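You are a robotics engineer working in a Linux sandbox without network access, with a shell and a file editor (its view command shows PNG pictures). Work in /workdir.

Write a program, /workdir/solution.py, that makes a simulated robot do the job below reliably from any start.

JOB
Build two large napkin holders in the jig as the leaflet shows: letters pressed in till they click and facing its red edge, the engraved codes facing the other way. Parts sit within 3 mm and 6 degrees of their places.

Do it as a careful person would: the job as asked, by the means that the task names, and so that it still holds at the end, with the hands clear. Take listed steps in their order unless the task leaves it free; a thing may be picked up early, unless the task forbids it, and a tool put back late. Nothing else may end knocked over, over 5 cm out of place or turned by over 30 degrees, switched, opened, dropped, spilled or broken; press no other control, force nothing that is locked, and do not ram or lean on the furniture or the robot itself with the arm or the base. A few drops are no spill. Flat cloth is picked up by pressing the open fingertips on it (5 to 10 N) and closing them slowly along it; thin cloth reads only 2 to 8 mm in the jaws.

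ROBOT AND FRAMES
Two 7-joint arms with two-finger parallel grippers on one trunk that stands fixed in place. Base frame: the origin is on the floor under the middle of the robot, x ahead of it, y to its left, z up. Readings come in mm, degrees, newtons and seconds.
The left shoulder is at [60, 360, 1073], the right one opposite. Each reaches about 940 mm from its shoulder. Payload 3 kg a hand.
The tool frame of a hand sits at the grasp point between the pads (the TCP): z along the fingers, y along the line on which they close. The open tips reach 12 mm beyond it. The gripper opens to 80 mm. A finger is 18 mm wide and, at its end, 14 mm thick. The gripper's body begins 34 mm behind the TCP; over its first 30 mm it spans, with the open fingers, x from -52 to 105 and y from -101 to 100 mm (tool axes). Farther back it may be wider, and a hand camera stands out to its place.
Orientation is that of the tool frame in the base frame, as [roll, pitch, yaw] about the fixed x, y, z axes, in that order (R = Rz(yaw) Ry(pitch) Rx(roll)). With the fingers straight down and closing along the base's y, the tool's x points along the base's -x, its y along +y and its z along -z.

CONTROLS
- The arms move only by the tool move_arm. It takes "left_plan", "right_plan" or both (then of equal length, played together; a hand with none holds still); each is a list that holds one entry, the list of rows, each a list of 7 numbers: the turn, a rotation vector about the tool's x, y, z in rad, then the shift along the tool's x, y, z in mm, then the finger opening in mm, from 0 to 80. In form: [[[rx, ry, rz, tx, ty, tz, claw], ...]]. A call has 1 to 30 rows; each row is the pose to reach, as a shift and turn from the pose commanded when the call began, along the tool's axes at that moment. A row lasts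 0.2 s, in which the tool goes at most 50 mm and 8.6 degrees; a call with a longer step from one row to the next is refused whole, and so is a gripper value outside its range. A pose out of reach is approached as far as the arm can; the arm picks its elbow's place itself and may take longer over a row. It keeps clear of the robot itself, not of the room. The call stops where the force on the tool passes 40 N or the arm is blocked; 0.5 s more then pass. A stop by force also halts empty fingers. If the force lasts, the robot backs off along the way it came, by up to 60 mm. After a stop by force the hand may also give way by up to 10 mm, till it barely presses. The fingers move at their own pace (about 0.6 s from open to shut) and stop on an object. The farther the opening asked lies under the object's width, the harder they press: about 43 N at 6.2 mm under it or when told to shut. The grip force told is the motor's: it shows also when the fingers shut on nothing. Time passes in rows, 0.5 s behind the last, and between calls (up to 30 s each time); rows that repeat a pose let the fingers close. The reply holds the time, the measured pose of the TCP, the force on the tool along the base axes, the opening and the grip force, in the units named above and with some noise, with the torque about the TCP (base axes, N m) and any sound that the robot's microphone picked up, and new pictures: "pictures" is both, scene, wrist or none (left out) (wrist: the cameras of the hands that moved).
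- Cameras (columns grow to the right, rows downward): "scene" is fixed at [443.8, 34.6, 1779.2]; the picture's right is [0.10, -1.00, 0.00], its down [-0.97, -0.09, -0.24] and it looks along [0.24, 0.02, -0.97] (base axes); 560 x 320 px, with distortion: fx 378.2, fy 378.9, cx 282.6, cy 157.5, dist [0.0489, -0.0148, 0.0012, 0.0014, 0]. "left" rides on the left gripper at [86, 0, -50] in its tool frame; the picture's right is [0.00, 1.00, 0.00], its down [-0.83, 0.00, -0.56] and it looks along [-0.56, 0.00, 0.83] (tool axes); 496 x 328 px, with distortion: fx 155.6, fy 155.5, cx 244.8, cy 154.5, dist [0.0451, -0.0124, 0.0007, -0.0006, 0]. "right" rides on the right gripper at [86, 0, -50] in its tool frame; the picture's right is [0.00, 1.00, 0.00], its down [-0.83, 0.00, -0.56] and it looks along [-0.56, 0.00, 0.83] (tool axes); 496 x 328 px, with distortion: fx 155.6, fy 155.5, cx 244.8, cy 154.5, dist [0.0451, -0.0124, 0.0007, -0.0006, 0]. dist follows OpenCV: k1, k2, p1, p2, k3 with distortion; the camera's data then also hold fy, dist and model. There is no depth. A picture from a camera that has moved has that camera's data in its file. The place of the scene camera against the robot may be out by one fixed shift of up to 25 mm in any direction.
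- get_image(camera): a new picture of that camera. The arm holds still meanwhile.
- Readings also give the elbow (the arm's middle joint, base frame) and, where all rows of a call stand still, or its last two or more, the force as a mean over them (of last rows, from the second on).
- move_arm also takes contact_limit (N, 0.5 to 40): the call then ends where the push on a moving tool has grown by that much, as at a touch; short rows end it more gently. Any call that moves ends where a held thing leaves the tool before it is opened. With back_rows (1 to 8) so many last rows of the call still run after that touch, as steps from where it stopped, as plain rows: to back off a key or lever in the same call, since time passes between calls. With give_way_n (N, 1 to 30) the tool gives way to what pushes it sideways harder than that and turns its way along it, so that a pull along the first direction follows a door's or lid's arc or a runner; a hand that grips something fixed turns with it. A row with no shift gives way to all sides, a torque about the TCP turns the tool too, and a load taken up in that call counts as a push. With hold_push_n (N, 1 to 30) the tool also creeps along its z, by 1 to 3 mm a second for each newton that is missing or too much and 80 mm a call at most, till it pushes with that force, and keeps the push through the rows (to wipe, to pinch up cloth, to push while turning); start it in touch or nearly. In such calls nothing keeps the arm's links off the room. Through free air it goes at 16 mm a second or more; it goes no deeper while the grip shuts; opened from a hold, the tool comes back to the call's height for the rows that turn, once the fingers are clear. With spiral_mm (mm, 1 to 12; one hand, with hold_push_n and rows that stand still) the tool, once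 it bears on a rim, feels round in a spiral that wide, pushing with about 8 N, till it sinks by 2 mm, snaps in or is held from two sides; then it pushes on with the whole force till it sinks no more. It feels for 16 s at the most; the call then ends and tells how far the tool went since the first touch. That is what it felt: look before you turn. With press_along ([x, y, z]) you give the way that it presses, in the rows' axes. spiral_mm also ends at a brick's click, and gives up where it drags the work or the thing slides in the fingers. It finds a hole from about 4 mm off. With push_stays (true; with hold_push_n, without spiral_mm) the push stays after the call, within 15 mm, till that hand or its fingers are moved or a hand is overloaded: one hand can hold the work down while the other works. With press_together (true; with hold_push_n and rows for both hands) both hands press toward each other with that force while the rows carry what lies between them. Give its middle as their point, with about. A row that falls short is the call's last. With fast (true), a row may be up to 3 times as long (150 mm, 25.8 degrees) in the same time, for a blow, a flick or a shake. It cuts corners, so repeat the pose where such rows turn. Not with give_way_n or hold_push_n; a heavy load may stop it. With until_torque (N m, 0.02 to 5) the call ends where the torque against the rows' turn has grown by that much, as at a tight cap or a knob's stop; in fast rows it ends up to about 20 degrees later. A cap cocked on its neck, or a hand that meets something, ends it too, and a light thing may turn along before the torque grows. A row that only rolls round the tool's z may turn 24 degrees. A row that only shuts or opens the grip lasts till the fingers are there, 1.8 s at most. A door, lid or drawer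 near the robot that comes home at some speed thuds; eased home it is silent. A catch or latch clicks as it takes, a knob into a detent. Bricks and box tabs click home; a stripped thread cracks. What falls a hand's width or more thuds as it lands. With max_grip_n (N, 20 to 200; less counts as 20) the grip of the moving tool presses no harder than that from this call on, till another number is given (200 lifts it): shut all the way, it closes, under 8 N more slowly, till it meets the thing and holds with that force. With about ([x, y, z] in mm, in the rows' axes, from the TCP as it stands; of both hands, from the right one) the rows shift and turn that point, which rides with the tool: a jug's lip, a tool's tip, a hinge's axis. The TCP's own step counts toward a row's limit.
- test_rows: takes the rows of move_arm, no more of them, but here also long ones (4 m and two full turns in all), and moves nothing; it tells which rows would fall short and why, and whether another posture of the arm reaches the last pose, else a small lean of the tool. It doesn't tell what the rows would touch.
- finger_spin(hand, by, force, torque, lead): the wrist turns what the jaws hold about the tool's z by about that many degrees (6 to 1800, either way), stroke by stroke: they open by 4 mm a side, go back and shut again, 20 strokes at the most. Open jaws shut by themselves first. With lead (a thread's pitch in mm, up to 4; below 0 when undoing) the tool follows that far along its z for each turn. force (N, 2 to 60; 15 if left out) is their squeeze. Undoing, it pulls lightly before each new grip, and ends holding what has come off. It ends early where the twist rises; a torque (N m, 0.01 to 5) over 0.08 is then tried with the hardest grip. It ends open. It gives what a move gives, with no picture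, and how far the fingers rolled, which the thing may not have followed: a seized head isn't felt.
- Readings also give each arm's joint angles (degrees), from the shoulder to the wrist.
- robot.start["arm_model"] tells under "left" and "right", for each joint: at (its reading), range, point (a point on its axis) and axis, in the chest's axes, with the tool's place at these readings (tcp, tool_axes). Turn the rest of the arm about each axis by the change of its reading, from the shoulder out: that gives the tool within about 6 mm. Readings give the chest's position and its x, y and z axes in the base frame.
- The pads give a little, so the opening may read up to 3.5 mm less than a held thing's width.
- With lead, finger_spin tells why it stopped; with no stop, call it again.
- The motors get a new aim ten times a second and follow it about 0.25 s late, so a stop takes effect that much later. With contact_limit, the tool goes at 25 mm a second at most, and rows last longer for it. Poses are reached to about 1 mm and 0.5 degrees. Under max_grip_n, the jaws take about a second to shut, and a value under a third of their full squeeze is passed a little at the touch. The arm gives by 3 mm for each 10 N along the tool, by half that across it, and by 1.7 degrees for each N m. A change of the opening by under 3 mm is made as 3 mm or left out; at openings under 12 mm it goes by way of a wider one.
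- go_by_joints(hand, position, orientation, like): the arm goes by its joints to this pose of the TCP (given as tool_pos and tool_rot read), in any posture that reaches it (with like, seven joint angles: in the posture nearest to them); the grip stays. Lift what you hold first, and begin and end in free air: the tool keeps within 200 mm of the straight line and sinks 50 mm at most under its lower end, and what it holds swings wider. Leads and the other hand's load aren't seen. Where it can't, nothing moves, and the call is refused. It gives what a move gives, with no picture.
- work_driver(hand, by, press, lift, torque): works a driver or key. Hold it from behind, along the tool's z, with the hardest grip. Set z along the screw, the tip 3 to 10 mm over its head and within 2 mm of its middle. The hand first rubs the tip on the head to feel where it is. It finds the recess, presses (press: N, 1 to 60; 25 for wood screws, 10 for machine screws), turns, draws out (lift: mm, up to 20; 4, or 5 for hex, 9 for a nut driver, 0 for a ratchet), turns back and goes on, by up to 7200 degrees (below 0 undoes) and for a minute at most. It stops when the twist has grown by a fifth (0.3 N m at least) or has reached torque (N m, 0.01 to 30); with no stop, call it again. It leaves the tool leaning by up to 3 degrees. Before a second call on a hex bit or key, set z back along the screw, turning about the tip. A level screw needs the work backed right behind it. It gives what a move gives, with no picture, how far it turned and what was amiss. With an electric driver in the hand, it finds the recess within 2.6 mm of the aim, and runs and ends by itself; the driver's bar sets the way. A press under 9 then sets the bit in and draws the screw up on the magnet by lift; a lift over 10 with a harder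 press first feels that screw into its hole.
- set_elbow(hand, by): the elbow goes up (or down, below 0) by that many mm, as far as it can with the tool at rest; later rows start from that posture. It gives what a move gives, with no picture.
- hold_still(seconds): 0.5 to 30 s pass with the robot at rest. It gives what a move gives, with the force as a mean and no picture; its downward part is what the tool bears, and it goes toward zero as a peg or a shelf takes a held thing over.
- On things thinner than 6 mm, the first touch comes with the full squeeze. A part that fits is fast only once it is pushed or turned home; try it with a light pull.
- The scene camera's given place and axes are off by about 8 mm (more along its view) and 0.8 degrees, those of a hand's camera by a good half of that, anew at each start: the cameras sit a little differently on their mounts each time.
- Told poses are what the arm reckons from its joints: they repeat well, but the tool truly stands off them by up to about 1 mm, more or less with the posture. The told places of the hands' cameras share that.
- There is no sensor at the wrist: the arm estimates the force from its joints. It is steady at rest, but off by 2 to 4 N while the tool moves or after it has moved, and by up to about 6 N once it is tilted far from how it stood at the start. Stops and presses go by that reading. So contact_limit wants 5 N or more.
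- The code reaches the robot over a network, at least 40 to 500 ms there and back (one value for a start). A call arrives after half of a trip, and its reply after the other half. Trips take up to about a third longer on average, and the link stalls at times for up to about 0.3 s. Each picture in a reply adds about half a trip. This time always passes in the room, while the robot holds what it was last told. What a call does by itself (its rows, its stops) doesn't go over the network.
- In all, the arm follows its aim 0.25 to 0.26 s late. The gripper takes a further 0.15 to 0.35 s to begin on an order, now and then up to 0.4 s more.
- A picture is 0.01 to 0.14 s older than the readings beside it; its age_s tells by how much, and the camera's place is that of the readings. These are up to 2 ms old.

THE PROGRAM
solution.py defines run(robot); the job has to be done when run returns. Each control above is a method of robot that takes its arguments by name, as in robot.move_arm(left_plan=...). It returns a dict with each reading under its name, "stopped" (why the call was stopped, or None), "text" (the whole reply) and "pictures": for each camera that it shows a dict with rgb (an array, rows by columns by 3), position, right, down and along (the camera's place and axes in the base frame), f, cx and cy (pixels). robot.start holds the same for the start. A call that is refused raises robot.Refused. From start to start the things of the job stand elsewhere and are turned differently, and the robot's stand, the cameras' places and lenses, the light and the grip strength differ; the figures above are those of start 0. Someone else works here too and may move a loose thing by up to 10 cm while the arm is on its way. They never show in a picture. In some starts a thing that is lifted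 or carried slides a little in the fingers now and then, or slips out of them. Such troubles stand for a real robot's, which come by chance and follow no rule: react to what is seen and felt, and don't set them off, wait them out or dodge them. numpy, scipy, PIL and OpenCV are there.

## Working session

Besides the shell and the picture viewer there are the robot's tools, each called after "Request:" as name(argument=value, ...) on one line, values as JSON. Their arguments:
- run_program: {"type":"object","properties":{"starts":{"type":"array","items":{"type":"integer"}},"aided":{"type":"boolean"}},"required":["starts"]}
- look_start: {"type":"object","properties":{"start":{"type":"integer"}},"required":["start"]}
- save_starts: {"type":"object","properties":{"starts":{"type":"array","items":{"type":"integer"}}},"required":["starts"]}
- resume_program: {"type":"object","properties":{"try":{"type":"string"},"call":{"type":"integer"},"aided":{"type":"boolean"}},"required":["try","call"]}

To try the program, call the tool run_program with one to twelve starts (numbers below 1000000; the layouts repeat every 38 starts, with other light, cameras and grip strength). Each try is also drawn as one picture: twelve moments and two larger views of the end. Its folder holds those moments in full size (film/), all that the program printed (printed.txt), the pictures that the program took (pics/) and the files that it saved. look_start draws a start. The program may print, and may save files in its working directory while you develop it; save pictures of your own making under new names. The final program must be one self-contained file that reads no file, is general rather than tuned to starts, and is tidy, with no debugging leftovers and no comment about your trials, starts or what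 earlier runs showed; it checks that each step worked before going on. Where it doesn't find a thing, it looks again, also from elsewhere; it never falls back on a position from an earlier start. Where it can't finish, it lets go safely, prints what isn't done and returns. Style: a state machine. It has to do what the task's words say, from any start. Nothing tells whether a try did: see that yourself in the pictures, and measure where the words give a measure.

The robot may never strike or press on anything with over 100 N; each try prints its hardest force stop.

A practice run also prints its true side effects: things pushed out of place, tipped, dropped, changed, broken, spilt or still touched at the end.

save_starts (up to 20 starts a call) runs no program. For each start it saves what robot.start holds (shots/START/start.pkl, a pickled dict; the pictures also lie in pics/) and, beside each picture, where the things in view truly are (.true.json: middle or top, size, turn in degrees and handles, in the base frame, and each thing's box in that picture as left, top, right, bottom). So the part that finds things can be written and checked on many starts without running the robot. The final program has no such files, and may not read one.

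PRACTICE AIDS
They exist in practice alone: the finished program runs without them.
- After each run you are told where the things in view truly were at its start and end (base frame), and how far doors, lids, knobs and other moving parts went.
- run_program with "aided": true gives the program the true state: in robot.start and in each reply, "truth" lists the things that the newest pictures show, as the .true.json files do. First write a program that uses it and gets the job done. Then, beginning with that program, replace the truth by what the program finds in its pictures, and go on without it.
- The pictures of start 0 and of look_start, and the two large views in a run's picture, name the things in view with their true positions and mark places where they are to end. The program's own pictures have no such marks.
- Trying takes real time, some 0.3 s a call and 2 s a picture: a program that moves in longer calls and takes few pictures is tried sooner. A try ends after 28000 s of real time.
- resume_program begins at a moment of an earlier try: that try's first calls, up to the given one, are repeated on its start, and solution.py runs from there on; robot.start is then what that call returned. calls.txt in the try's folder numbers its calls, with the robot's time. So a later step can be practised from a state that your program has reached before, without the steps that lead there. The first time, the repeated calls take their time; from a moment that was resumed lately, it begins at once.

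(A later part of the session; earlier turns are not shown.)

```bash
cd /workdir; cat src/3_arm.py src/4_job.py
```

```text
# ---------------------------------------------------------------- the arms

class Failed(Exception):
    """A step did not work."""


AHEAD = turn('z', -90)          # a frame in which v points away from the robot
TRAVEL_HEIGHT = 905.0
LONGEST_STRETCH = 715.0
WOBBLE = [shift(*(2.0 * (1 - k / 17) * np.array([np.cos(2.1 * k), np.sin(2.1 * k), (-1) ** k]))) for k in range(18)]


def by_corner(pose, side):
    """The tool's pose that puts a corner of the fingertips, toward the camera (1) or away from it (-1), at `pose`."""
    return pose @ shift(-9 * side, 0, -12)


def line(start, end, step=45.0, angle=8.0):
    """Evenly spaced poses after `start`, up to `end`."""
    distance, degrees = gap(start, end)
    count = max(1, int(np.ceil(max(distance / step, degrees / angle))))
    vector = to_vector(inv(start) @ end)
    return [start @ from_vector(vector * k / count) for k in range(1, count + 1)]


class Arm:
    """One arm. `aim` is the pose last commanded and `pose` the one last measured."""

    def __init__(self, robot, side):
        self.robot, self.side = robot, side
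        self.sign = 1 if side == 'left' else -1
        self.shoulder = np.add(robot.start['chest position'], robot.start['arm_model'][side]['point'][0])
        self.mount = np.eye(4)
        self.claw, self.clicks = 80.0, 0
        self.read(robot.start)
        self.aim = self.pose

    def read(self, reply):
        self.pose = shift(*reply[f'{self.side}_tool_pos']) @ turn('xyz', reply[f'{self.side}_tool_rot'])
        self.force = np.array(reply[f'{self.side}_ft_force'])
        self.opening = reply[f'{self.side}_gripper_width']
        self.joints = np.array(reply[f'{self.side}_joint angles'])
        self.stopped = reply['stopped']
        self.clicks += 'snap' in reply['text']

    def hand(self, yaw=0.0, tilt=0.0, lean=0.0):
        """An orientation in a frame with w up. At zero the fingers point down and close along u,
        with the camera toward v. Yaw turns the camera outward, lean tips the fingers inward and
        tilt tips them toward v."""
        return turn('zyx', (self.sign * yaw, -self.sign * lean, tilt)) @ turn('xz', (180, 90))

    def pinch(self, u, v, depth, tilt):
        """The tool's pose on a face: closing along u, its lowest edge at (u, v) and that deep."""
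        return by_corner(shift(u, v, -depth) @ self.hand(0, tilt), 1 if tilt < 0 else -1)

    def attitude(self, pose):
        """How far the fingers are swung from straight down, as a rotation vector, and the yaw."""
        axis = np.cross((0, 0, -1), pose[:3, 2])
        swing = axis / (np.linalg.norm(axis) + 1e-12) * np.degrees(np.arccos(np.clip(-pose[2, 2], -1, 1)))
        yaw = self.sign * heading(inv(from_vector(np.r_[swing, 0, 0, 0])) @ pose)
        return np.r_[swing, (yaw + 55) % 360 - 55]

    def stretch(self, pose):
        """The distance from the shoulder to the wrist at this pose."""
        to_wrist = apply(inv(pose), self.shoulder) + (0, 0, 207)
        return np.hypot(to_wrist[2], np.hypot(*to_wrist[:2]) - 88)

    def least_tilt(self, pose_at, start=0.0, limit=LONGEST_STRETCH - 10):
        """The smallest tilt from `start` on at which the arm reaches `pose_at(tilt)`."""
        for tilt in np.arange(start, 70, 0.5):
            if self.stretch(pose_at(tilt)) <= limit:
                return tilt
        raise Failed(f'the {self.side} arm cannot reach that far')

    def play(self, poses, claw=None, **options):
        """Goes through the poses. False if something stopped the arm on the way."""
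        self.claw = self.claw if claw is None else claw
        for k in range(0, len(poses), 20):
            part = poses[k:k + 20]
            vectors = [to_vector(inv(self.aim) @ pose) for pose in part]
            rows = [[float(x) for x in (*np.radians(v[:3]), *v[3:], self.claw)] for v in vectors]
            self.read(self.robot.move_arm(**{f'{self.side}_plan': [rows]}, **options))
            if self.stopped:
                self.aim = self.pose
                return False
            self.aim = part[-1]
        return True

    def move(self, *targets, step=45.0, angle=8.0):
        """Goes through free air, and checks that it got there."""
        poses = [p for a, b in zip((self.aim,) + targets, targets) for p in line(a, b, step, angle)]
        arrived = self.play(poses + poses[-1:])
        distance, degrees = gap(self.aim, self.pose)
        if distance > 8 or degrees > 3:
            self.aim, arrived = self.pose, False
        if not arrived:
            raise Failed(f'the {self.side} arm did not get to its pose ({self.stopped or "out of reach"})')

    def sweep(self, target):
        """Goes straight to the target and turns the way round that the wrist allows."""
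        a, b = (np.r_[self.attitude(pose), pose[:3, 3]] for pose in (self.aim, target))
        count = int(max(np.linalg.norm((b - a)[:3]) + abs(b[3] - a[3]), np.linalg.norm((b - a)[4:]) / 5.5) / 8) + 1
        steps = [a + (b - a) * k / count for k in range(1, count)]
        self.move(*[from_vector(np.r_[x[:3], x[4:]]) @ AHEAD @ self.hand(x[3]) for x in steps], target)

    def travel(self, target, height=TRAVEL_HEIGHT):
        """Goes up, across and down."""
        if self.aim[2, 3] < height - 1:
            self.move(at_height(self.aim, height))
        self.sweep(at_height(target, max(height, target[2, 3])))
        if target[2, 3] < height:
            self.move(target)

    def park(self):
        self.travel(shift(430, self.sign * 370, 1000) @ AHEAD @ self.hand(45))

    def lean(self, target, step=1.5):
        """Goes toward a target that lies a little inside something. Gives the pose at which it rests."""
        self.play(line(self.aim, target, step, 2.0) + [target] * 2)
        return self.pose

    def spiral(self, direction, force, width):
        """Pushes the held thing that way and feels round till it has sunk into its holes."""
        along = (self.aim[:3, :3].T @ direction).tolist()
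        self.play([self.aim] * 3, hold_push_n=force, spiral_mm=width, press_along=along)
        self.aim = shift(*(self.pose - self.aim)[:3, 3]) @ self.aim

    def settle(self, target, tolerance=0.35):
        """Comes to rest at the target in fading wobbles, which free the joints of their friction.
        Gives the shift of the aim that makes up for the arm's sag."""
        sag, errors = np.zeros(3), []
        for k in range(7):
            offset = shift(*-sag)
            self.move(*[offset @ target @ wobble for wobble in WOBBLE])
            error = self.pose[:3, 3] - target[:3, 3]
            errors.append(error.round(1))
            if (np.abs(error) < tolerance).all():
                break
            sag += error / (k + 1)
        if k > 1: note('settle', *errors)
        return offset

    def grip(self, opening, force=200):
        """Opens or shuts the fingers and gives the opening that they came to."""
        self.play([self.aim] * 3, opening, max_grip_n=force)
        return self.opening

    def expect(self, width, what):
        """Checks that the fingers hold something of that width."""
        if not width - 3.5 < self.opening < width + 2:
            raise Failed(f'the {self.side} hand does not hold the {what}')

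    def over(self, place, distance=130.0, yaw=0.0, tilt=20.0, lean=0.0):
        """A pose from which the camera sees the place beside the fingers."""
        def pose_at(t):
            return place @ self.hand(yaw, t, lean) @ shift(0.33 * distance - 86, 0, 50 - 0.95 * distance)

        return pose_at(self.least_tilt(pose_at, tilt, LONGEST_STRETCH - 20))

    def look(self):
        return View(self.robot.get_image(camera=self.side)['pictures'][self.side], self.mount, self.pose, self.opening)


# ---------------------------------------------------------------- the job

UPRIGHT = turn('x', 90)         # a plate that stands with its face toward the red edge
TRAY_TOP = 12.3                 # the faces of the characters on their rails, in the jig's frame


@dataclass(frozen=True)
class Character:
    """`tray` is its place as (outward, v) in the jig's frame, `seat` its place on the plate and
    `holes` numbers its two holes. `pinch` is the grip for Arm.pinch and `width` its width.

    A character that goes in beside another is pinched just under its face, as there is no room
    for a finger between them. It is hung in its holes, top first by `pitch`, and then pressed
    home with the shut fingertips, whose (v, tilt) is `press`."""
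    name: str
    shape: Shape
    tray: tuple
    seat: tuple
    holes: tuple
    pinch: tuple
    width: float
    pitch: float = 0.5
    press: tuple = None


CHARACTERS = (
    Character('left 8', DIGIT_8, (105, -197.5), (-23.12, -20.84), (4, 5), (0, 8, 4.8, -28), 19.3),
    Character('right 8', DIGIT_8, (53, -197.5), (21.9, -20.84), (8, 9), (0, 8, 4.8, -28), 19.3),
    Character('K', LETTER_K, (141, -129.5), (-20.32, 24.74), (0, 1), (-3.95, -6.4, 4.5, 9), 26.7),
    Character('N', LETTER_N, (69, -129.5), (19.27, 24.47), (2, 3), (0, -23, 1.25, 1), 38.6, 1.2, (-2, 5)),
    Character('5', DIGIT_5, (157, -197.5), (-0.73, -20.9), (6, 7), (-0.5, 12.8, 1.2, -20), 19.0, 0.0, (1, -30)),
)

CALIBRATION_VIEWS = [(105, 200, 0, 20), (150, 110, 0, 20), (55, 110, 0, 20), (105, 120, 0, -5), (105, 130, 0, 45),
                     (105, 120, 45, 10), (105, 120, 90, 0, -15), (105, 120, 90, 0, 15), (105, 120, 135, 0),
                     (135, 110, 180, -10), (75, 110, 180, -10)]
SEARCH = [(0, 0), (0, 1), (0, -1), (1, 0), (-1, 0), (1, 1), (-1, -1), (1, -1), (-1, 1), (0, 2), (0, -2), (2, 0), (-2, 0)]


def above_foot(points, _):
    return points[:, 1] > SHOULDER + 4


def between_pads(held):
    """The nearest pose in the hand at which a plate lies flat between the pads."""
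    normal = np.array([0, np.sign(held[1, 2]), 0])
    pose = shift(*held[:3, 3]) @ from_vector(np.r_[np.degrees(np.cross(held[:3, 2], normal)), 0, 0, 0]) @ shift(*-held[:3, 3]) @ held
    pose[1, 3] = normal[1] * THICKNESS / 2
    return pose


def survey(arm):
    arm.travel(shift(560, 60 * arm.sign, 1000) @ AHEAD @ arm.hand(0, 25))
    view = arm.look()
    pose = view.search(RED_EDGE, shift(730, 0, 748) @ AHEAD, 200, (-6, -3, 0, 3, 6), 0.5)[0][1]
    return Fit(RED_EDGE, [view], pose, FLAT).pose @ shift(0, 46.4)


class Kit:
    """The parts and the pocket on one side, with the arm on that side and the other as its helper."""

    def __init__(self, arm, helper, jig):
        self.arm, self.helper, self.jig = arm, helper, jig
        self.out = -arm.sign
        self.pocket = self.place(POCKET_U, 0, 0)
        self.other = self.foot = self.plate = self.backstop = None
        self.pressed = []

    def place(self, outward, v, w):
        return self.jig @ shift(self.out * outward, v, w)

    def slot(self, v):
        """The pose of a plate in the foot's slots at v, taking the face toward the red edge."""
        return levelled(self.foot) @ shift(0, v - THICKNESS / 2, -SHOULDER) @ UPRIGHT

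    # ------------------------------------------------------------ measuring

    def calibrate(self):
        arm = self.arm
        letters = {c.shape: self.place(*c.tray, TRAY_TOP) for c in CHARACTERS[2:4]}
        sightings = []
        for outward, distance, *angles in CALIBRATION_VIEWS:
            arm.travel(arm.over(self.place(outward, -129.5, TRAY_TOP), distance, *angles), 0 if sightings else TRAVEL_HEIGHT)
            view = arm.look()
            for shape, place in letters.items():
                fit = Fit(shape, [view], view.search(shape, place, 20)[0][1], (0.7, 0.7, 10, 10, 10, 5))
                if fit.share > 0.6:
                    sightings.append((shape, view, fit))
        arm.mount, scatter = calibrate(sightings)
        note('mount', to_vector(arm.mount), scatter, len(sightings))

    def measure_pocket(self):
        arm = self.arm
        views = []
        for distance, *angles in ((150, 0, 30), (130, 90, 10, -10)):
            arm.travel(arm.over(self.pocket @ shift(0, -10), distance, *angles), 860)
            views.append(arm.look())
        top = views[0].search(FENCES, raised(self.pocket, FENCE_HEIGHT), 15, (-2, 0, 2))[0][1]
        fit = Fit(FENCES, views, top, LYING[:5] + (3,))
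        self.pocket = raised(levelled(fit.pose), -FENCE_HEIGHT)
        self.jig = self.pocket @ shift(-self.out * POCKET_U)
        note('pocket', desc(self.pocket), fit.share)

    def find(self, shape, place, distance=150.0, height=TRAVEL_HEIGHT, spread=LYING, **angles):
        arm = self.arm
        arm.travel(arm.over(place, distance, **angles), height)
        view = arm.look()
        score, pose = view.search(shape, place, 25, (-10, -5, 0, 5, 10))[0]
        fit = Fit(shape, [view], pose, spread)
        note('find', desc(inv(place) @ fit.pose), score, fit.share, fit.holes)
        if fit.share < 0.45:
            raise Failed('not found')
        return fit.pose

    # ------------------------------------------------------------ the foot

    def lay_foot(self):
        arm = self.arm
        foot = levelled(self.find(FOOT, self.place(315, -200.5, 14.6), 170, yaw=180, tilt=0))
        arm.grip(0)
        start, end = (by_corner(foot @ shift(0, v, -6) @ arm.hand(180, 10), 1) for v in (34, 22))
        arm.travel(start, 0)
        arm.move(end, step=3)
        arm.move(raised(start, 25))
        arm.grip(80)
        foot = levelled(self.find(FOOT, foot @ shift(0, -8), 170, 0, yaw=180, tilt=0))
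        arm.travel(by_corner(foot @ shift(self.out * 10, -7, -6) @ arm.hand(90, 3, 20), 1))
        arm.grip(0)
        arm.expect(FOOT_WIDTH, 'foot')
        held = inv(arm.pose) @ foot @ shift(0, -7)
        arm.move(shift(-15, 0, 30) @ arm.aim)
        held = self.foot_in_hand(held)

        def pose_at(tilt, u=0.0, v=0.0, w=0.0):
            return self.pocket @ shift(u, v - FOOT_WIDTH / 2, w) @ turn('x', tilt) @ shift(0, FOOT_WIDTH / 2, FOOT_THICKNESS) @ inv(held)

        tilt = arm.least_tilt(lambda t: pose_at(t, 0, 2), 1)
        behind = 2.5 if tilt > 7 else 0.0
        arm.travel(pose_at(tilt, 0, behind, 25))
        held = self.foot_in_hand(held)
        for u, v in 1.2 * np.array([(0, 0), (1, 0), (-1, 0), (0, 1), (0, -1), (1, 1), (-1, -1), (1, -1), (-1, 1)]):
            offset = arm.settle(pose_at(tilt, u, v + behind, 9), 0.5)
            height = (arm.lean(offset @ pose_at(tilt, u, v + behind, -2)) - pose_at(tilt))[2, 3]
            note('down', tilt, u, v, desc(inv(self.pocket) @ arm.pose @ inv(pose_at(tilt)) @ self.pocket), arm.force)
            if height < 2.5:
                break
        else:
            raise Failed('the foot did not go between the fences')
        arm.lean(offset @ pose_at(tilt, u, v + behind, height))
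        if behind:
            arm.lean(offset @ pose_at(tilt, u, -2, height), 1)
            note('fence', desc(inv(self.pocket) @ arm.pose @ inv(pose_at(tilt)) @ self.pocket), arm.force)
            arm.lean(shift(*(arm.pose - arm.aim)[:3, 3]) @ arm.aim)
            note('fence', desc(inv(self.pocket) @ arm.pose @ inv(pose_at(tilt)) @ self.pocket), arm.force)
        arm.grip(64)
        arm.move(raised(arm.aim, 30))
        arm.grip(80)
        self.foot = self.find(FOOT, raised(self.pocket, FOOT_THICKNESS), 140, 0, FREE, tilt=25)
        arm.park()

    def foot_in_hand(self, held):
        arm = self.arm
        fit = Fit(FOOT, [arm.look()], arm.pose @ held, FREE, 10)
        note('held', desc(inv(arm.pose @ held) @ fit.pose), fit.share)
        arm.expect(FOOT_WIDTH, 'foot')
        return inv(arm.pose) @ fit.pose

    # ------------------------------------------------------------ the plates

    def stand_drilled(self):
        """The helper lifts the drilled plate on its side by a tab and hands it to this kit's arm."""
        arm, giver, other = self.arm, self.helper, self.other
        plate = levelled(other.find(DRILLED, other.place(315, 22.5, 51.3), 140, tilt=25))

        def pose_at(tilt):
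            return by_corner(plate @ shift(other.out * SLOT_U, SHOULDER - 1.5, -9) @ giver.hand(0, tilt), 1)

        giver.grip(40)
        giver.travel(pose_at(giver.least_tilt(pose_at)), 880)
        giver.grip(0)
        giver.expect(27, 'drilled plate')
        held = inv(giver.pose) @ plate
        giver.move(raised(giver.aim, 20))
        held = self.drilled_in_hand(giver, giver, held)
        giver.travel(shift(600, 0, 940) @ AHEAD @ UPRIGHT @ inv(held), 920)
        held = self.drilled_in_hand(giver, giver, held)
        plate = giver.pose @ held
        grasp = plate @ shift(self.out * 48, PLATE_TOP - 12, -THICKNESS / 2) @ inv(UPRIGHT) @ arm.hand(90, 0, 35)
        arm.grip(30)
        arm.travel(grasp @ shift(0, 0, -50))
        arm.move(grasp)
        arm.grip(0)
        arm.expect(THICKNESS, 'drilled plate')
        giver.grip(40)
        giver.move(giver.aim @ shift(0, 0, -70))
        held = between_pads(self.drilled_in_hand(arm, giver, inv(arm.pose) @ plate))
        giver.travel(shift(480, giver.sign * 250, 980) @ AHEAD @ giver.hand(0, 70))
        arm.travel(raised(self.slot(-SLOT_V), 22) @ inv(held), 1010)
        view = self.watch()
        plate, foot = fit_drilled(view, arm.pose @ held), Fit(FOOT, [view], self.foot, LYING, 6)
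        note('plate', desc(inv(arm.pose @ held) @ plate.pose), plate.share, plate.holes, 'foot', desc(inv(self.foot) @ foot.pose), foot.share)
        error = to_vector(inv(arm.pose @ held) @ self.foot @ inv(foot.pose) @ plate.pose)
        self.insert(held @ from_vector(error * (0, 0, 1, 1, 1, 0)), -SLOT_V)
        view = giver.look()
        plate, foot = fit_drilled(view, self.slot(-SLOT_V)), Fit(FOOT, [view], self.foot, LYING, 6)
        note('standing', desc(inv(foot.pose) @ plate.pose), plate.share, plate.holes, foot.share)
        self.plate = self.slot(-SLOT_V)
        giver.move(shift(-60) @ giver.aim)
        giver.park()
        arm.park()

    def drilled_in_hand(self, holder, viewer, held):
        fit = fit_drilled(viewer.look(), holder.pose @ held)
        note('held', desc(inv(holder.pose @ held) @ fit.pose), fit.share, fit.holes)
        return inv(holder.pose) @ fit.pose

    def watch(self):
        """The helper's view of the foot from the front."""
        helper = self.helper
        pose = helper.over(self.foot @ shift(-self.out * 20, -25, 37), 200, 0, 60, 15)
        if abs(helper.joints[4]) < 100:
            helper.travel(shift(560, helper.sign * 200, 940) @ AHEAD @ helper.hand(0, 90))
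        helper.travel(shift(-50) @ pose)
        helper.move(pose)
        return helper.look()

    def insert(self, held, v):
        """Feels the held plate's tabs into the slots at v and lets go of it."""
        arm = self.arm

        def pose_at(tilt, height=0.0, across=0.0, behind=0.0):
            tabs = shift(0, TAB_END, -THICKNESS / 2)
            return self.slot(v) @ shift(across, height, -behind) @ tabs @ turn('x', tilt) @ inv(tabs) @ inv(held)

        tilt = arm.least_tilt(pose_at, 0, LONGEST_STRETCH - 3)
        for across, behind in 1.5 * np.array(SEARCH[:5]):
            arm.move(pose_at(tilt, 16, across, behind))
            arm.settle(pose_at(tilt, 11, across, behind))
            arm.spiral((0, 0, -1), 15, 5)
            height = (arm.pose - pose_at(tilt))[2, 3]
            note('insert', tilt, across, behind, desc(inv(self.slot(v)) @ arm.pose @ held), arm.force)
            if height < 4:
                break
        else:
            raise Failed('the tabs did not find their slots')
        arm.grip(14)
        if tilt:
            upright = pose_at(0, height, across, behind)
            arm.move(shift(*upright[:3, 3]) @ self.tilted(upright), step=3)
        arm.move(arm.aim @ shift(0, 0, -50))
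        note('aim', to_vector(inv(arm.aim) @ arm.pose))

    def tilted(self, pose):
        """The orientation nearest to that of the pose in which the arm reaches its place."""
        def pose_at(tilt):
            return shift(*pose[:3, 3]) @ turn('y', -tilt) @ shift(*-pose[:3, 3]) @ pose

        return shift(*-pose[:3, 3]) @ pose_at(self.arm.least_tilt(pose_at, 0, LONGEST_STRETCH - 3))

    def stand_engraved(self):
        """Takes the engraved plate from its rack, turns its code away and sets it in the rear slots."""
        arm = self.arm
        plate = self.place(315, -110.5 - THICKNESS / 2, 56) @ UPRIGHT
        views = []
        for outward, tilt in ((25, 40), (-25, 30)):
            arm.travel(arm.over(plate @ inv(UPRIGHT) @ shift(self.out * outward, 0, 10), 180, 0, tilt), 0 if views else TRAVEL_HEIGHT)
            views.append(arm.look())
        fit = Fit(ENGRAVED, views, plate, FREE, 10)
        note('engraved', desc(inv(plate) @ fit.pose), fit.share)
        plate = fit.pose @ shift(0, 0, -THICKNESS) @ turn('y', 180)
        in_hand = shift(self.out * 48, PLATE_TOP - 8, -THICKNESS / 2) @ inv(UPRIGHT) @ arm.hand(90, 0, 35)
        arm.grip(30)
        arm.travel(plate @ in_hand @ shift(0, 0, -40), 930)
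        arm.settle(plate @ in_hand, 0.5)
        arm.grip(0)
        arm.expect(THICKNESS, 'engraved plate')
        held = inv(in_hand)
        note('gripped', desc(inv(plate) @ arm.pose @ held))
        arm.move(raised(arm.aim, 30), step=10)
        arm.travel(shift(600, arm.sign * 260, 965) @ AHEAD @ UPRIGHT @ inv(held), 1010)

        def hover(tilt):
            return self.slot(SLOT_V) @ shift(0, TAB_END + 45) @ turn('x', tilt) @ shift(0, -TAB_END) @ inv(held)

        arm.travel(hover(arm.least_tilt(hover, 0, LONGEST_STRETCH - 3)), 990)
        arm.look()
        view = self.watch()
        front = Fit(DRILLED, [view], self.plate, (1.5, 0.3, 1, 3, 3, 3), 6, above_foot, DRILLED.holes[:0])
        rear = Fit(ENGRAVED, [view], arm.pose @ held, (0.3, 0.3, 5, 5, 5, 1), 10, lambda points, _: points[:, 1] > -10)
        note('front', desc(inv(self.plate) @ front.pose), front.share, 'rear', desc(inv(arm.pose @ held) @ rear.pose), rear.share)
        base = self.plate @ shift(0, SHOULDER, -THICKNESS / 2) @ inv(UPRIGHT)
        self.foot = levelled(base) @ shift(0, SLOT_V)
        error = to_vector(inv(arm.pose @ held) @ rear.pose) - to_vector(inv(self.plate) @ front.pose)
        self.insert(held @ from_vector(error * (0, 0, 1, 1, 1, 0)), SLOT_V)
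        view = self.helper.look()
        front = Fit(DRILLED, [view], self.plate, (1.5, 0.3, 1, 3, 3, 3), 6, above_foot, DRILLED.holes[:0])
        rear = Fit(ENGRAVED, [view], self.slot(SLOT_V), (1.5, 0.3, 5, 5, 5, 1), 10, lambda points, _: points[:, 1] > 25)
        note('front', desc(inv(self.plate) @ front.pose), front.share, 'rear', desc(inv(self.slot(SLOT_V)) @ rear.pose), rear.share)
        self.helper.move(shift(-60) @ self.helper.aim)
        self.helper.park()
        arm.park()
```

```bash
cd /workdir; cat src/5_chars.py dev/dbg.py dev/all.py dev/rs.py; cat dev/lib.py
```

```text
    # ------------------------------------------------------------ the characters

    def backing(self, behind=0.0):
        """The helper's pose with its open fingers astride the plate's inner top corner, the rear one against the plate."""
        u = apply(inv(self.pocket), self.plate[:3, 3])[0]
        corner = self.pocket @ shift(u - self.out * 67, self.backstop + behind, FOOT_THICKNESS - SHOULDER + 46.5)
        return corner @ turn('xz', (42, -self.out * 67)) @ turn('xz', (180, 90)) @ shift(0, -self.arm.sign * 4.9, -12)

    def standby(self):
        return shift(0, self.out * 120, 90) @ self.backing()

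    def ready_helper(self):
        helper = self.helper
        self.backstop, self.bias = THICKNESS / 2 - SLOT_V - 1.0, {}
        helper.grip(16)
        helper.travel(shift(*at_height(self.standby(), 980)[:3, 3]) @ AHEAD @ shift(0, -100) @ helper.hand(270), 960)
        helper.travel(self.standby(), 930)

    def dismiss_helper(self):
        helper = self.helper
        helper.travel(shift(*at_height(self.standby(), 980)[:3, 3]) @ AHEAD @ shift(0, -100) @ helper.hand(270), 960)
        helper.park()

    def back_plate(self):
        near = self.backing(4)
        self.helper.move(shift(0, self.out * 25, 45) @ near, near @ shift(0, 0, -20))
        self.helper.move(near, self.backing(), step=2)

    def free_plate(self):
        near = self.backing(3)
        self.helper.move(near, near @ shift(0, 0, -20), shift(0, self.out * 25, 45) @ near, self.standby())

    def see_plate(self, reach=4.0):
        """The standing plate as the arm's camera shows it now."""
        holes = DRILLED.holes[[hole for c in CHARACTERS if c not in self.pressed for hole in c.holes]]
        spread = (1.5, 0.5, 0.15, 2, 0.4, 2) if self.pressed else (1.5, 0.7, 1, 2, 2, 2)
        fit = Fit(DRILLED, [self.arm.look()], self.plate, spread, reach, above_foot, holes)
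        note('plate', to_vector(inv(self.pocket @ shift(0, -SLOT_V - THICKNESS / 2, FOOT_THICKNESS - SHOULDER) @ UPRIGHT) @ fit.pose), fit.holes, fit.share)
        return fit.pose

    def pick(self, character):
        """Takes the character from its rails and gives its pose in the hand."""
        arm, shape = self.arm, character.shape
        _, v, _, tilt = character.pinch
        pinch = arm.pinch(*character.pinch)
        camera = apply(pinch, (86, 0, -50))
        place = self.place(*character.tray, TRAY_TOP)
        arm.grip(0)
        views = []
        for spot in ((0, 32, 62), (0, 75, 62)) if tilt < 0 else ((0, 0, 125), (0, 45, 110)):
            arm.travel(place @ shift(*(spot - camera)) @ pinch, 0 if views else 870)
            views.append(arm.look())
            if len(views) == 1:
                score, pose = views[0].search(shape, place, 12, (-6, 0, 6), 2.0)[0]
                place = Fit(shape, views, pose, FLAT).pose
        fit = Fit(shape, views, place, LYING[:5] + (2,))
        note(character.name, desc(inv(self.place(*character.tray, TRAY_TOP)) @ fit.pose), score, fit.share)
        if fit.share < 0.55:
            raise Failed('not found')
        place = levelled(fit.pose)
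        touch = arm.pinch(0, 0 if tilt < 0 else max(v, -15), 0, tilt)
        arm.move(raised(place, 3) @ touch)
        arm.lean(raised(place, -2.5) @ touch, 1)
        note('touch', (inv(place) @ arm.pose @ inv(touch))[2, 3], arm.force)
        place = at_height(place, (arm.pose @ inv(touch))[2, 3])
        arm.move(raised(place, 8) @ touch)
        arm.grip(character.width + (17 if character.shape is LETTER_K else 11))
        arm.move(raised(place, 8) @ pinch)
        arm.settle(place @ pinch, (0.35, 0.35, 0.2))
        arm.grip(0, 20)
        error = to_vector(pinch @ inv(arm.pose) @ place)
        note('grip', error, arm.opening)
        arm.expect(character.width, character.name)
        held = inv(pinch) @ shift(0, *error[4:])
        arm.move(raised(arm.aim, 30), step=15)
        return held

    def press_character(self, character):
        arm = self.arm
        held = self.pick(character)

        def pose_at(w, u=0.0, v=0.0):
            pivot = shift(0, character.pinch[1])
            return self.plate @ shift(*character.seat) @ shift(u, v, w) @ pivot @ turn('x', -character.pitch) @ inv(pivot) @ inv(held)

        def seated(plate):
            return to_vector(inv(plate @ shift(*character.seat)) @ arm.pose @ held)

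        if character.pinch[3] < 0:
            arm.sweep(at_height(arm.aim, 815))
            arm.sweep(shift(*at_height(pose_at(70), 835)[:3, 3]) @ AHEAD @ arm.hand(0, 88))
        else:
            arm.sweep(at_height(arm.aim, 810))
        arm.sweep(pose_at(70))
        note('q', arm.joints)
        self.plate = self.see_plate(6)
        arm.move(pose_at(50))
        self.back_plate()
        if not self.pressed:
            self.plate = self.see_plate()
            self.backstop += 1.7 * np.clip(to_vector(inv(self.slot(-SLOT_V)) @ self.plate)[0], 0, 2)
            self.helper.move(self.backing(), step=1)
        clicks, out = arm.clicks, self.plate[:3, 2]
        bias = self.bias.get(character.shape in (LETTER_K, LETTER_N), np.zeros(2))
        for u, v in bias + 0.7 * np.array(SEARCH[:9]):
            arm.move(pose_at(35))
            view = arm.look()
            arm.expect(character.width, character.name)
            if character.pinch[3] > 0:
                fit = Fit(character.shape, [view], arm.pose @ held, FLAT)
                note('in hand', to_vector(inv(arm.pose @ held) @ fit.pose), fit.share, arm.opening)
            self.plate = self.see_plate()
            offset = arm.settle(pose_at(12.5, u, v), 0.3)
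            arm.look()
            rest = arm.force
            if character.press:
                self.push(lambda w: offset @ pose_at(w, u, v), 11, 1.0, rest, 6)
            else:
                arm.grip(0)
                arm.spiral(-out, 10, 3)
            now = seated(self.see_plate())
            note('entry', u, v, seated(self.plate), now, arm.opening, arm.force - rest)
            if (seated(self.plate)[5] + now[5]) / 2 < 7.5:
                break
        else:
            raise Failed(f'the {character.name} did not find its holes')
        if not character.press:
            start = arm.aim
            if arm.clicks == clicks:
                self.push(lambda w: shift(*w * out) @ start, -1.5, 1.5, rest, 25)
            arm.lean(shift(*(arm.pose - arm.aim)[:3, 3] + 3 * out) @ arm.aim)
            now = seated(self.see_plate())
            note('home', seated(self.plate), now, arm.opening, arm.force - rest)
            self.bias[character.shape in (LETTER_K, LETTER_N)] = seated(self.plate)[3:5]
        arm.grip(character.width + 9)
        arm.move(shift(-9) @ arm.aim, step=3)
        if arm.clicks == clicks:
            v, tilt = character.press or (4, -32)
            tips = self.plate @ shift(*character.seat) @ arm.pinch(0, v, 0, tilt)
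            arm.play(line(arm.aim, shift(*11 * out) @ tips, 10, 4), 0, max_grip_n=200)
            arm.move(arm.aim, arm.aim)
            note('hung', truths(arm))
            self.push(lambda w: shift(*w * out) @ tips, 6, 1.5, arm.force, 30)
            arm.move(shift(*11 * out) @ tips, step=4)
        arm.move(pose_at(45))
        self.free_plate()
        note('end', truths(arm))
        if arm.clicks == clicks:
            raise Failed(f'the {character.name} did not click')
        self.pressed.append(character)
        arm.move(pose_at(70))

    def push(self, pose_at, start, step, rest, limit):
        """Goes toward the plate step by step, till a click or that force. Gives the last step's w."""
        arm = self.arm
        clicks, trace = arm.clicks, []
        for w in np.arange(start, -20, -step):
            moved = arm.play([pose_at(w)] * 3)
            trace.append('%.0f' % (rest - arm.force)[0])
            if not moved or arm.clicks > clicks or (rest - arm.force)[0] > limit:
                break
        note('push', *trace, 'w', w, 'click' * (arm.clicks > clicks), arm.stopped or '')
        return w


# ---- debug
import pickle, base64
np.set_printoptions(precision=2,suppress=True,linewidth=200)
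def desc(p): return np.r_[p[:3,3],Rotation.from_matrix(p[:3,:3]).as_euler('xyz',degrees=True)]
def extra(text):
    return ' | '.join(l for l in text.split('\n') if l.strip() and not any(l.startswith(k) for k in ('stops so far','time_s','left_','right_','chest','left joints','right joints')))
LOG=[]; CHECK={}; CALLS=[0]; OUT=[]
def note(*a): OUT.append(f'[{CALLS[0]},{len(LOG)-1}] '+' '.join('%.2f'%x if isinstance(x,float) else str(x) for x in a))
class Counting:
    def __init__(s,r): s.r=r; s.start=r.start; s.Refused=r.Refused
    def __getattr__(s,n):
        def call(**k):
            reply=getattr(s.r,n)(**k); CALLS[0]+=1; s.last=reply
            if 'time_s' in reply and n!='get_image': s.t=reply['time_s']; s.gf={h:reply[h+'_gripper_force'] for h in ('left','right')}
            t=extra(reply.get('text',''))
            if n!='get_image' and t and 'changed by as much' not in t and t!='heard: snap': note('  !',n,t[:200])
            return reply
        return call
_look=Arm.look
def look(self):
    v=_look(self); reply=self.robot.last
    LOG.append(dict(side=self.side,cam=dict(reply['pictures'][self.side]),pose=self.pose,w=self.opening,mount=self.mount,truth=reply.get('truth'),call=CALLS[0],q=self.joints))
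    v.idx=len(LOG)-1; v.truth=reply.get('truth') or []
    return v
Arm.look=look
def truths(a,names=('digit','letter')): return [(t['name'][-5:],t['centre'],t['yaw'],t['tilt']) for t in a.look().truth if any(n in t['name'] for n in names) and t['centre'][2]>765]
_move=Arm.move
def move(self,*t,**k):
    try: return _move(self,*t,**k)
    except Failed:
        note('MOVE FAILED target',desc(t[-1]),'at',desc(self.pose),'q',self.joints); raise
Arm.move=move
def checkpoint(name,kits):
    CHECK[name]=(CALLS[0],[dict(kit={n:v for n,v in vars(k).items() if n not in('arm','helper','other','pressed')},pressed=[c.name for c in k.pressed],arm={n:getattr(k.arm,n) for n in ('mount','aim','claw')}) for k in kits])
    note('==',name)
def restore(robot):
    arms=L,R=Arm(robot,'left'),Arm(robot,'right'); CALLS[0],S=pickle.loads(base64.b64decode(STATE))
    kits=[Kit(a,b,np.eye(4)) for a,b in ((L,R),(R,L))]; kits[0].other,kits[1].other=kits[1],kits[0]
    for k,s in zip(kits,S):
        vars(k).update(s['kit']); vars(k.arm).update(s['arm']); k.pressed=[c for c in CHARACTERS if c.name in s['pressed']]
    return kits
def run(robot):
    try: main(Counting(robot)); print('ALL DONE')
    except Failed as e: note('FAILED',e); print(*[o[:200] for o in OUT[-3:]],sep='\n')
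    finally:
        pickle.dump(LOG,open('log.pkl','wb')); pickle.dump(CHECK,open('check.pkl','wb')); open('notes.txt','w').write('\n'.join(OUT)+'\n')
def main(robot):
    if 'STATE' in globals(): kits=restore(robot)
    else:
        arms=L,R=Arm(robot,'left'),Arm(robot,'right')
        for a in arms: a.park(); a.grip(80)
        jig=survey(L)
        kits=Kit(L,R,jig),Kit(R,L,jig); kits[0].other,kits[1].other=kits[1],kits[0]
    S=[]
    for i,k in enumerate(kits): S+=[(f'cal{i}',k.calibrate),(f'pocket{i}',k.measure_pocket),(f'foot{i}',k.lay_foot)]
    for i,k in enumerate(kits): S+=[(f'drilled{i}',k.stand_drilled)]
    for i,k in enumerate(kits): S+=[(f'ready{i}',k.ready_helper)]+[(f'{c.name[0]}{i}',lambda k=k,c=c: k.press_character(c)) for c in CHARACTERS]+[(f'dismiss{i}',lambda k=k:(k.arm.park(),k.dismiss_helper()))]
    for i,k in enumerate(kits): S+=[(f'engraved{i}',k.stand_engraved)]
    names=[n for n,_ in S]
    for n,f in S[names.index(globals().get('FROM','cal0')):]:
        checkpoint(n,kits)
        if n==globals().get('TO'): break
        f()
import sys,glob,pickle,base64
d=glob.glob(f'/workdir/runs/{sys.argv[1]}*')[0]; C=pickle.load(open(d+'/check.pkl','rb'))[sys.argv[2]]
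open('/workdir/dev/s.py','w').write(f'STATE={base64.b64encode(pickle.dumps(C))!r}\nFROM={sys.argv[2]!r}\nTO={(sys.argv[3:] or [None])[0]!r}\n'); print(d.split('/')[-1],C[0])
import glob,pickle,json,sys
from PIL import Image, ImageDraw
exec(''.join(open(f).read() for f in sorted(glob.glob('/workdir/src/[1-9]_*.py'))))
np.set_printoptions(precision=2,suppress=True,linewidth=170)
def overlay(view,items,s=3,box_=None,gain=1.3):
    im=Image.fromarray(np.clip(view.rgb*255*gain*(0.75+.25*view.free[...,None]),0,255).astype(np.uint8)); im=im.resize((im.width*s,im.height*s),Image.BICUBIC); d=ImageDraw.Draw(im); allp=[]
    for shape,pose in items:
        for p in view.project(apply(pose,np.vstack([shape.points,shape.holes]))):
            x,y=(p+.5)*s; d.ellipse([x-1,y-1,x+.5,y+.5],fill=(0,255,255))
            if p[0]>-500: allp.append((x,y))
    if box_ is True and allp:
        a=np.array(allp); lo=np.maximum(a.min(0)-20*s,0); hi=np.minimum(a.max(0)+20*s,im.size); im=im.crop((*lo.astype(int),*hi.astype(int)))
    return np.array(im)
def show(rows,f='/workdir/v/a.png'):
    R=[]
    for r in rows:
        H=max(i.shape[0] for i in r); R.append(np.hstack([np.pad(i,((0,H-i.shape[0]),(0,2),(0,0))) for i in r]))
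    W=max(i.shape[1] for i in R); Image.fromarray(np.vstack([np.pad(i,((0,2),(0,W-i.shape[1]),(0,0))) for i in R])).save(f)
def desc(p): return np.r_[p[:3,3],Rotation.from_matrix(p[:3,:3]).as_euler('xyz',degrees=True)]
def loadlog(run):
    d=glob.glob(f'/workdir/runs/{run}*')[0]; return pickle.load(open(d+'/log.pkl','rb'))
def mkview(l,mount=None): return View(l['cam'],l['mount'] if mount is None else mount,l['pose'],l['w'])
def flat(view,plane,half,s,gain=1.4,step=10,pts=None):
    im,_=view.flatten(view.rgb,plane,half,s); im=Image.fromarray(np.clip(im*255*gain,0,255).astype(np.uint8)); d=ImageDraw.Draw(im); cx,cy=im.width//2,im.height//2
    if step:
        for u in range(-int(half[0])//step*step,int(half[0])+1,step):
            for v in range(-int(half[1])//step*step,int(half[1])+1,step):
                r=1.5 if u==0 or v==0 else .6; d.ellipse([cx+u*s-r,cy-v*s-r,cx+u*s+r,cy-v*s+r],fill=(0,255,255))
            if u%(2*step)==0: d.text((cx+u*s,2),str(u),fill=(255,255,0))
        for v in range(-int(half[1])//step*step,int(half[1])+1,step):
            if v%(2*step)==0: d.text((2,cy-v*s),str(v),fill=(255,255,0))
    if pts is not None:
        for p in pts: d.ellipse([cx+p[0]*s-.8,cy-p[1]*s-.8,cx+p[0]*s+.8,cy-p[1]*s+.8],fill=(255,0,255))
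    return np.array(im)
```

```bash
cd /workdir; for s in 36 17 27; do echo "== $s"; cut -c1-260 runs/043_start$s/notes.txt; done
```

```text
== 36
[6,0] == cal0
[29,11] mount [ 0.18  0.13  0.37 -2.82  4.51 -0.91] 0.11 22
[29,11] == pocket0
[38,13] pocket [705.57  50.91 747.98   0.     0.   -90.24] 0.95
[38,13] == foot0
[42,14] find [ 1.6  -0.21  0.   -0.03  0.08  0.08] 0.94 1.00 0
[49,15] find [ 0.58  0.17 -0.   -0.09  0.08  0.63] 0.92 0.99 0
[55,16] held [ 0.62 -1.15  0.59  0.6   0.11  0.1 ] 0.80
[59,17] held [-0.48  0.75 -0.03 -0.02 -0.1   0.04] 0.74
[61,17] down 1.00 0.00 0.00 [-0.22 -0.05  0.87 -0.14 -0.1  -0.05] [-1.9  1.2  6.9]
[67,18] find [-0.07  0.01  0.77 -0.34  0.19 -0.04] 0.88 1.00 0
[69,18] == cal1
[92,29] mount [ 0.35  0.39  0.4   4.38 -1.   -1.85] 0.10 22
[92,29] == pocket1
[101,31] pocket [ 705.05 -139.29  747.67    0.      0.    -89.78] 0.95
[101,31] == foot1
[105,32] find [ 0.13 -0.53 -0.58 -0.    0.1   0.09] 0.93 1.00 0
[112,33] find [-0.53  0.02 -0.06 -0.05  0.05  0.07] 0.93 1.00 0
[118,34] held [ 0.09 -0.94  0.73  0.62 -0.13 -0.12] 0.92
[122,35] held [-0.19  0.42  0.35 -0.11  0.1   0.04] 0.83
[124,35] down 1.00 0.00 0.00 [ 0.32 -0.39  1.74 -0.68  0.07  0.15] [-3.2  2.1  9.3]
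[130,36] find [-0.18 -0.61  0.5  -0.14 -0.07  0.23] 0.92 1.00 0
[132,36] == drilled0
[135,37] find [ 0.05 -0.07 -0.31 -0.    0.1  -0.  ] 0.81 0.93 10
[142,38] held [ 0.24 -1.26  0.05  0.45  0.28  0.25] 0.66 7
[146,39] held [ 0.25  0.41 -0.59 -0.46 -0.34  0.09] 0.25 7
[153,40] held [-0.16 -0.34  0.74 -0.4  -0.18  0.31] 0.25 9
[162,41] plate [-0.15  0.21  0.5  -0.05  0.37 -0.3 ] 0.51 10 foot [-0.71 -0.56 -0.54  0.06 -0.01  0.51] 0.52
[166,41]   ! move_arm the left tool went since the first touch: [2.7, 3.5, 0.0]
[166,41] insert 0.00 0.00 0.00 [-4.09  0.34 -2.56 -0.57 -0.33 -0.38] [-4.4  1.4  9.1]
[168,41] aim [0.03 0.18 0.18 2.25 0.86 1.8 ]
[169,42] standing [ -0.64 -24.86  46.97  90.3   -0.38  -0.45] 0.65 10 0.26
[174,42] == drilled1
[177,43] find [-0.17 -0.47  0.13  0.04 -0.2   0.11] 0.79 0.95 10
[182,43] FAILED the left hand does not hold the drilled plate
== 17
[6,0] == cal0
[29,11] mount [-0.09 -0.21 -0.4   0.51 -2.34  3.16] 0.11 22
[29,11] == pocket0
[38,13] pocket [854.38 150.   749.42   0.     0.   -89.99] 0.98
[38,13] == foot0
[42,14] find [ 0.73  0.19 -0.11 -0.15  0.08  0.06] 0.94 1.00 0
[49,15] find [ 0.03 -0.4   0.09 -0.09  0.03  0.09] 0.94 1.00 0
[55,16] held [ 0.04 -1.4   0.95  1.44 -0.19 -0.07] 0.81
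[59,17] held [ 0.18  0.21 -0.19 -0.11  0.07 -0.  ] 0.81
[61,17] down 6.50 0.00 0.00 [ 0.06  0.06  1.25 -0.09 -0.08  0.1 ] [-0.6  1.4  3.7]
[67,18] find [ 1.   -0.79  0.47 -0.2  -0.1   0.02] 0.89 1.00 0
[69,18] == cal1
[92,29] mount [-0.17 -0.36  0.11  2.58 -1.57  2.67] 0.11 22
[92,29] == pocket1
[101,31] pocket [856.1  -39.27 749.42   0.     0.   -89.84] 0.98
[101,31] == foot1
[105,32] find [-0.52 -0.   -0.77 -0.06  0.03  0.02] 0.77 0.95 0
[112,33] find [ 0.13  2.06 -0.18 -0.07 -0.03  0.63] 0.75 0.97 0
[118,34] held [-0.25  0.39  0.75  1.84 -0.05  0.33] 0.78
[122,35] held [-0.46  0.35 -0.25  0.05 -0.01 -0.11] 0.91
[124,35] down 17.00 0.00 0.00 [-0.09  2.67  2.32 -0.28 -0.05 -0.09] [-0.6 -0.1  8.3]
[126,35] fence [ 0.7  -0.34  3.21  0.37  0.02 -0.32] [7.8 1.3 1.6]
[127,35] fence [ 0.7  -0.38  3.2   0.28  0.01 -0.29] [5.7 1.9 0.6]
[132,36] find [-0.49  0.08 -0.07  0.02 -0.04  0.02] 0.94 1.00 0
[134,36] == drilled0
[137,37] find [-0.14 -0.88 -0.76 -0.1   0.1  -0.03] 0.82 0.98 10
[144,38] held [-0.78  0.76  0.55  0.08  0.05 -0.49] 0.41 8
[148,39] held [-0.08 -1.13 -2.16 -0.82 -0.51  0.05] 0.37 8
[155,40] held [ 0.11 -0.43 -1.31  0.39  0.06 -0.52] 0.43 7
[164,41] plate [ 0.16  1.37 -1.87  0.22 -0.11  0.66] 0.50 10 foot [-1.58  2.15 -0.23  0.02 -0.02 -0.05] 0.45
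[169,41] settle [ 0.1  0.2 -0.5] [0.  0.4 0.3] [ 0.1 -0.4 -0.5] [ 0.3 -0.3  0.3]
[170,41]   ! move_arm the left tool went since the first touch: [3.4, 8.3, 0.1]
[170,41] insert 0.00 0.00 0.00 [-8.19  0.06 -3.3  -0.66 -0.19  0.1 ] [-1.4  0.1  8.9]
[172,41] aim [0.03 0.2  0.19 3.28 0.82 3.03]
[173,42] standing [ -0.41 -24.91  47.08  90.21  -0.05   0.02] 0.74 10 0.26
[178,42] == drilled1
[181,43] find [ 0.84 -0.16  0.14 -0.03 -0.37 -0.01] 0.82 0.87 10
[188,44] held [ 0.32  3.06 -0.97  0.33 -0.51 -0.84] 0.57 6
[192,45] held [ 0.14  1.44 -0.08 -1.41  0.63 -0.22] 0.58 7
[199,46] held [-0.64 -0.72  1.33  0.08 -0.18  0.01] 0.73 8
[208,47] plate [-0.4   1.56 -0.33  0.03  0.13 -0.13] 0.49 9 foot [-2.13  1.49  0.15  0.02  0.04  0.03] 0.41
[211,47]   ! move_arm the right tool went since the first touch: [-4.2, 4.1, -2.1]
[211,47] insert 0.00 0.00 0.00 [-3.58  8.69  2.65  0.74 -0.5   0.3 ] [ 3.6 -2.4  9.9]
[212,47] MOVE FAILED target [ 835.53  -86.07  865.03 -180.     34.9   -89.82] at [ 832.4  -83.1  857.8 -180.    35.   -90.1] q [ 12.2  66.2   2.7  49.8  36.8  60.8 -94.3]
[212,47] FAILED the right arm did not get to its pose (out of reach)
== 27
[6,0] == cal0
[29,11] mount [-0.15  0.04  0.07  2.97 -2.82  3.29] 0.09 22
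[29,11] == pocket0
[38,13] pocket [754.07  99.89 749.37   0.     0.   -90.08] 1.00
[38,13] == foot0
[42,14] find [ 0.52 -0.07  0.34  0.04  0.04  0.06] 0.93 1.00 0
[49,15] find [-0.31 -0.68  0.06 -0.04  0.04 -0.08] 0.93 1.00 0
[55,16] held [ 0.4  -0.57  0.07  0.99  0.02  0.33] 0.85
[59,17] held [ 0.01 -0.23  0.02 -0.1  -0.08 -0.13] 0.68
[61,17] down 1.00 0.00 0.00 [-0.18  0.02  0.57 -0.39 -0.06  0.18] [-0.2  1.9  6.1]
[67,18] find [-0.35 -0.77  0.68 -0.2   0.2   0.3 ] 0.89 1.00 0
[69,18] == cal1
[92,29] mount [  0.2    0.24   0.62  -1.72   0.4  -11.53] 0.10 22
[92,29] == pocket1
[101,31] pocket [756.49 -90.15 748.96   0.     0.   -89.89] 0.86
[101,31] == foot1
[105,32] find [-1.03 -0.64 -1.03 -0.07  0.02  0.02] 0.81 0.96 0
[112,33] find [ 0.7   1.02 -0.23 -0.05  0.02  0.28] 0.81 0.96 0
[118,34] held [ 0.21 -0.19  1.6   0.44  0.22 -0.  ] 0.83
[122,35] held [-0.44  0.07  0.16  0.05 -0.02 -0.07] 0.76
[124,35] down 1.00 0.00 0.00 [-0.05 -0.43  0.7  -0.22  0.2  -0.17] [-2.4 -1.   4.9]
[130,36] find [ 0.16 -0.23  0.34 -0.08 -0.14 -0.07] 0.93 1.00 0
[132,36] == drilled0
[135,37] find [-0.51 -1.22 -0.71 -0.01  0.25  0.08] 0.86 0.99 10
[142,38] held [-0.42  0.3   0.05 -0.18  0.14 -0.26] 0.62 8
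[146,39] held [-0.3  -0.9  -0.64  0.11 -0.11 -0.14] 0.35 8
[153,40] held [-0.27 -0.09 -1.59 -0.54  0.33  0.19] 0.25 8
[162,41] plate [-0.89 -0.55 -1.9   0.03  0.04 -0.13] 0.47 10 foot [-1.05  2.34 -0.39  0.04 -0.12  0.16] 0.48
[166,41]   ! move_arm the left tool went since the first touch: [-1.0, 9.0, 0.9]
[166,41] insert 0.00 0.00 0.00 [-8.32  1.36 -0.95  0.33  0.81  0.59] [ 0.6 -3.2  8.2]
[168,41] aim [-1.12 -0.18 -1.46  5.95 -1.98  2.36]
[169,42] standing [ -0.34 -25.16  46.49  90.01  -0.27   1.15] 0.61 10 0.21
[174,42] MOVE FAILED target [ 430.  370. 1000.  180.    0.   45.] at [423.4 364.6 995.  180.   -0.2  46.8] q [  39.2  -34.3  -41.   156.6  -27.4   53.8 -112.9]
[174,42] FAILED the left arm did not get to its pose (out of reach)
```

```bash
cd /workdir; ls runs/043_start36 runs/043_start36/film; cat dev/clear.py; sed -n 1,80p dev/ik.py; ls start0 start0/pics; nproc
```

```text
runs/043_start36:
calls.txt
check.pkl
film
film.png
log.pkl
notes.txt
pics
printed.txt
solution.py

runs/043_start36/film:
00_0s.png
01_17s.png
02_40s.png
03_60s.png
04_77s.png
05_98s.png
06_125s.png
07_152s.png
08_182s.png
09_216s.png
10_271s.png
11_322s.png
exec(open('/workdir/dev/lib.py').read())
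from scipy.spatial import cKDTree, ConvexHull
def surf(corners,step=4.0):
    corners=np.array(corners,float); h=ConvexHull(corners); out=[]
    for s in h.simplices:
        a,b,c=corners[s]; n=int(max(np.linalg.norm(b-a),np.linalg.norm(c-a),np.linalg.norm(c-b))/step)+1
        i,j=np.mgrid[:n+1,:n+1]; m=i+j<=n; out.append(a+np.outer(i[m]/n,b-a)+np.outer(j[m]/n,c-a))
    p=np.vstack(out); _,k=np.unique(np.round(p/step*1.2),axis=0,return_index=True); return np.vstack([p[k],corners])
def bx(x,y,z): return [(a,b,c) for a in x for b in y for c in z]
def fingers(o):
    P=[]
    for s in (-1,1):
        P.append(surf(bx((-9,9),(s*o/2,s*(o/2+14)),(-9,12)),2))
        P.append(surf(bx((-9.5,9.5),(s*(o/2+7),s*(o/2+14)),(-9,))+bx((-12,12),(s*(o/2+12),s*(o/2+31)),(-36,)),3))
    return np.vstack(P)
BODY=surf(bx((-20,20),(-101,101),(-34,))+bx((-31,31),(-101,101),(-100,-107)))
BLOCK=surf(bx((-52,-29),(-17,17),(-44,-81)))
CAM=np.vstack([surf([(x,y,z) for x,z in ((94,-49),(111,-70),(94,-83),(77,-62)) for y in (-12,12)]),surf(bx((25,90),(-6,6),(-62,-78)))])
LINK=surf([(43*np.cos(a),43*np.sin(a),z) for a in np.arange(16)*np.pi/8 for z in (-107,-260)],6)
PARTS=dict(body=BODY,block=BLOCK,cam=CAM,link=LINK)
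def hand(o): return np.vstack([fingers(o),BODY,BLOCK,CAM,LINK])
def boxdist(p,lo,hi):
    d=np.maximum(np.array(lo)-p,p-np.array(hi)); return np.where((d<0).all(1),d.max(1),np.linalg.norm(np.maximum(d,0),axis=1)).min()
class FakeRobot:
    start=pickle.load(open('/workdir/shots/36/start.pkl','rb'))
L,R=Arm(FakeRobot,'left'),Arm(FakeRobot,'right')
LAYOUTS=[(505,-45),(505,-95),(505,105),(505,5),(555,-45),(555,-95),(555,105),(555,5),(555,55),(605,-45),(605,-95),(605,105),(605,5),(605,55),(655,-45),(655,5),(655,55)]
SEATS=dict(K=(-20.32,24.74),N=(19.27,24.47),f=(-0.73,-20.9),l=(-23.12,-20.84),r=(21.9,-20.84))
def tipgrip(arm,u,v,d,t): return by_corner(shift(u,v,-d)@arm.hand(0,t),1 if t<0 else -1) if t else shift(u,v,-d)@arm.hand(0,0)@shift(0,0,-12)
exec(open('/workdir/dev/clear.py').read())
from scipy.optimize import least_squares
ST=FakeRobot.start
def fk(side,q,all_=False):
    m=ST['arm_model'][side]; T=shift(*ST['chest position']); pts=[]
    for p,ax,q0,qi in zip(m['point'],m['axis'],m['at'],q):
        pts.append(apply(T,p))
        T=T@shift(*p)@from_vector(np.r_[np.array(ax)*(qi-q0),0,0,0])@shift(*-np.array(p))
    E=shift(*m['tcp']); E[:3,:3]=Rotation.from_matrix(np.array(m['tool_axes']).T).as_matrix()
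    return (T@E,np.array(pts)) if all_ else T@E
RNG=np.array(ST['arm_model']['left']['range'])
def ik(side,pose,q0,w=0.01):
    q0=np.array(q0,float)
    def r(q):
        v=to_vector(inv(pose)@fk(side,q)); return np.r_[v[:3]*3,v[3:],w*(q-q0)]
    s=least_squares(r,np.clip(q0,RNG[:,0]+1,RNG[:,1]-1),bounds=(RNG[:,0],RNG[:,1]))
    return s.x,np.linalg.norm(s.fun[:6])
start0:
pics

start0/pics:
000_left.json
000_left.png
000_right.json
000_right.png
000_scene.json
000_scene.png
2
```

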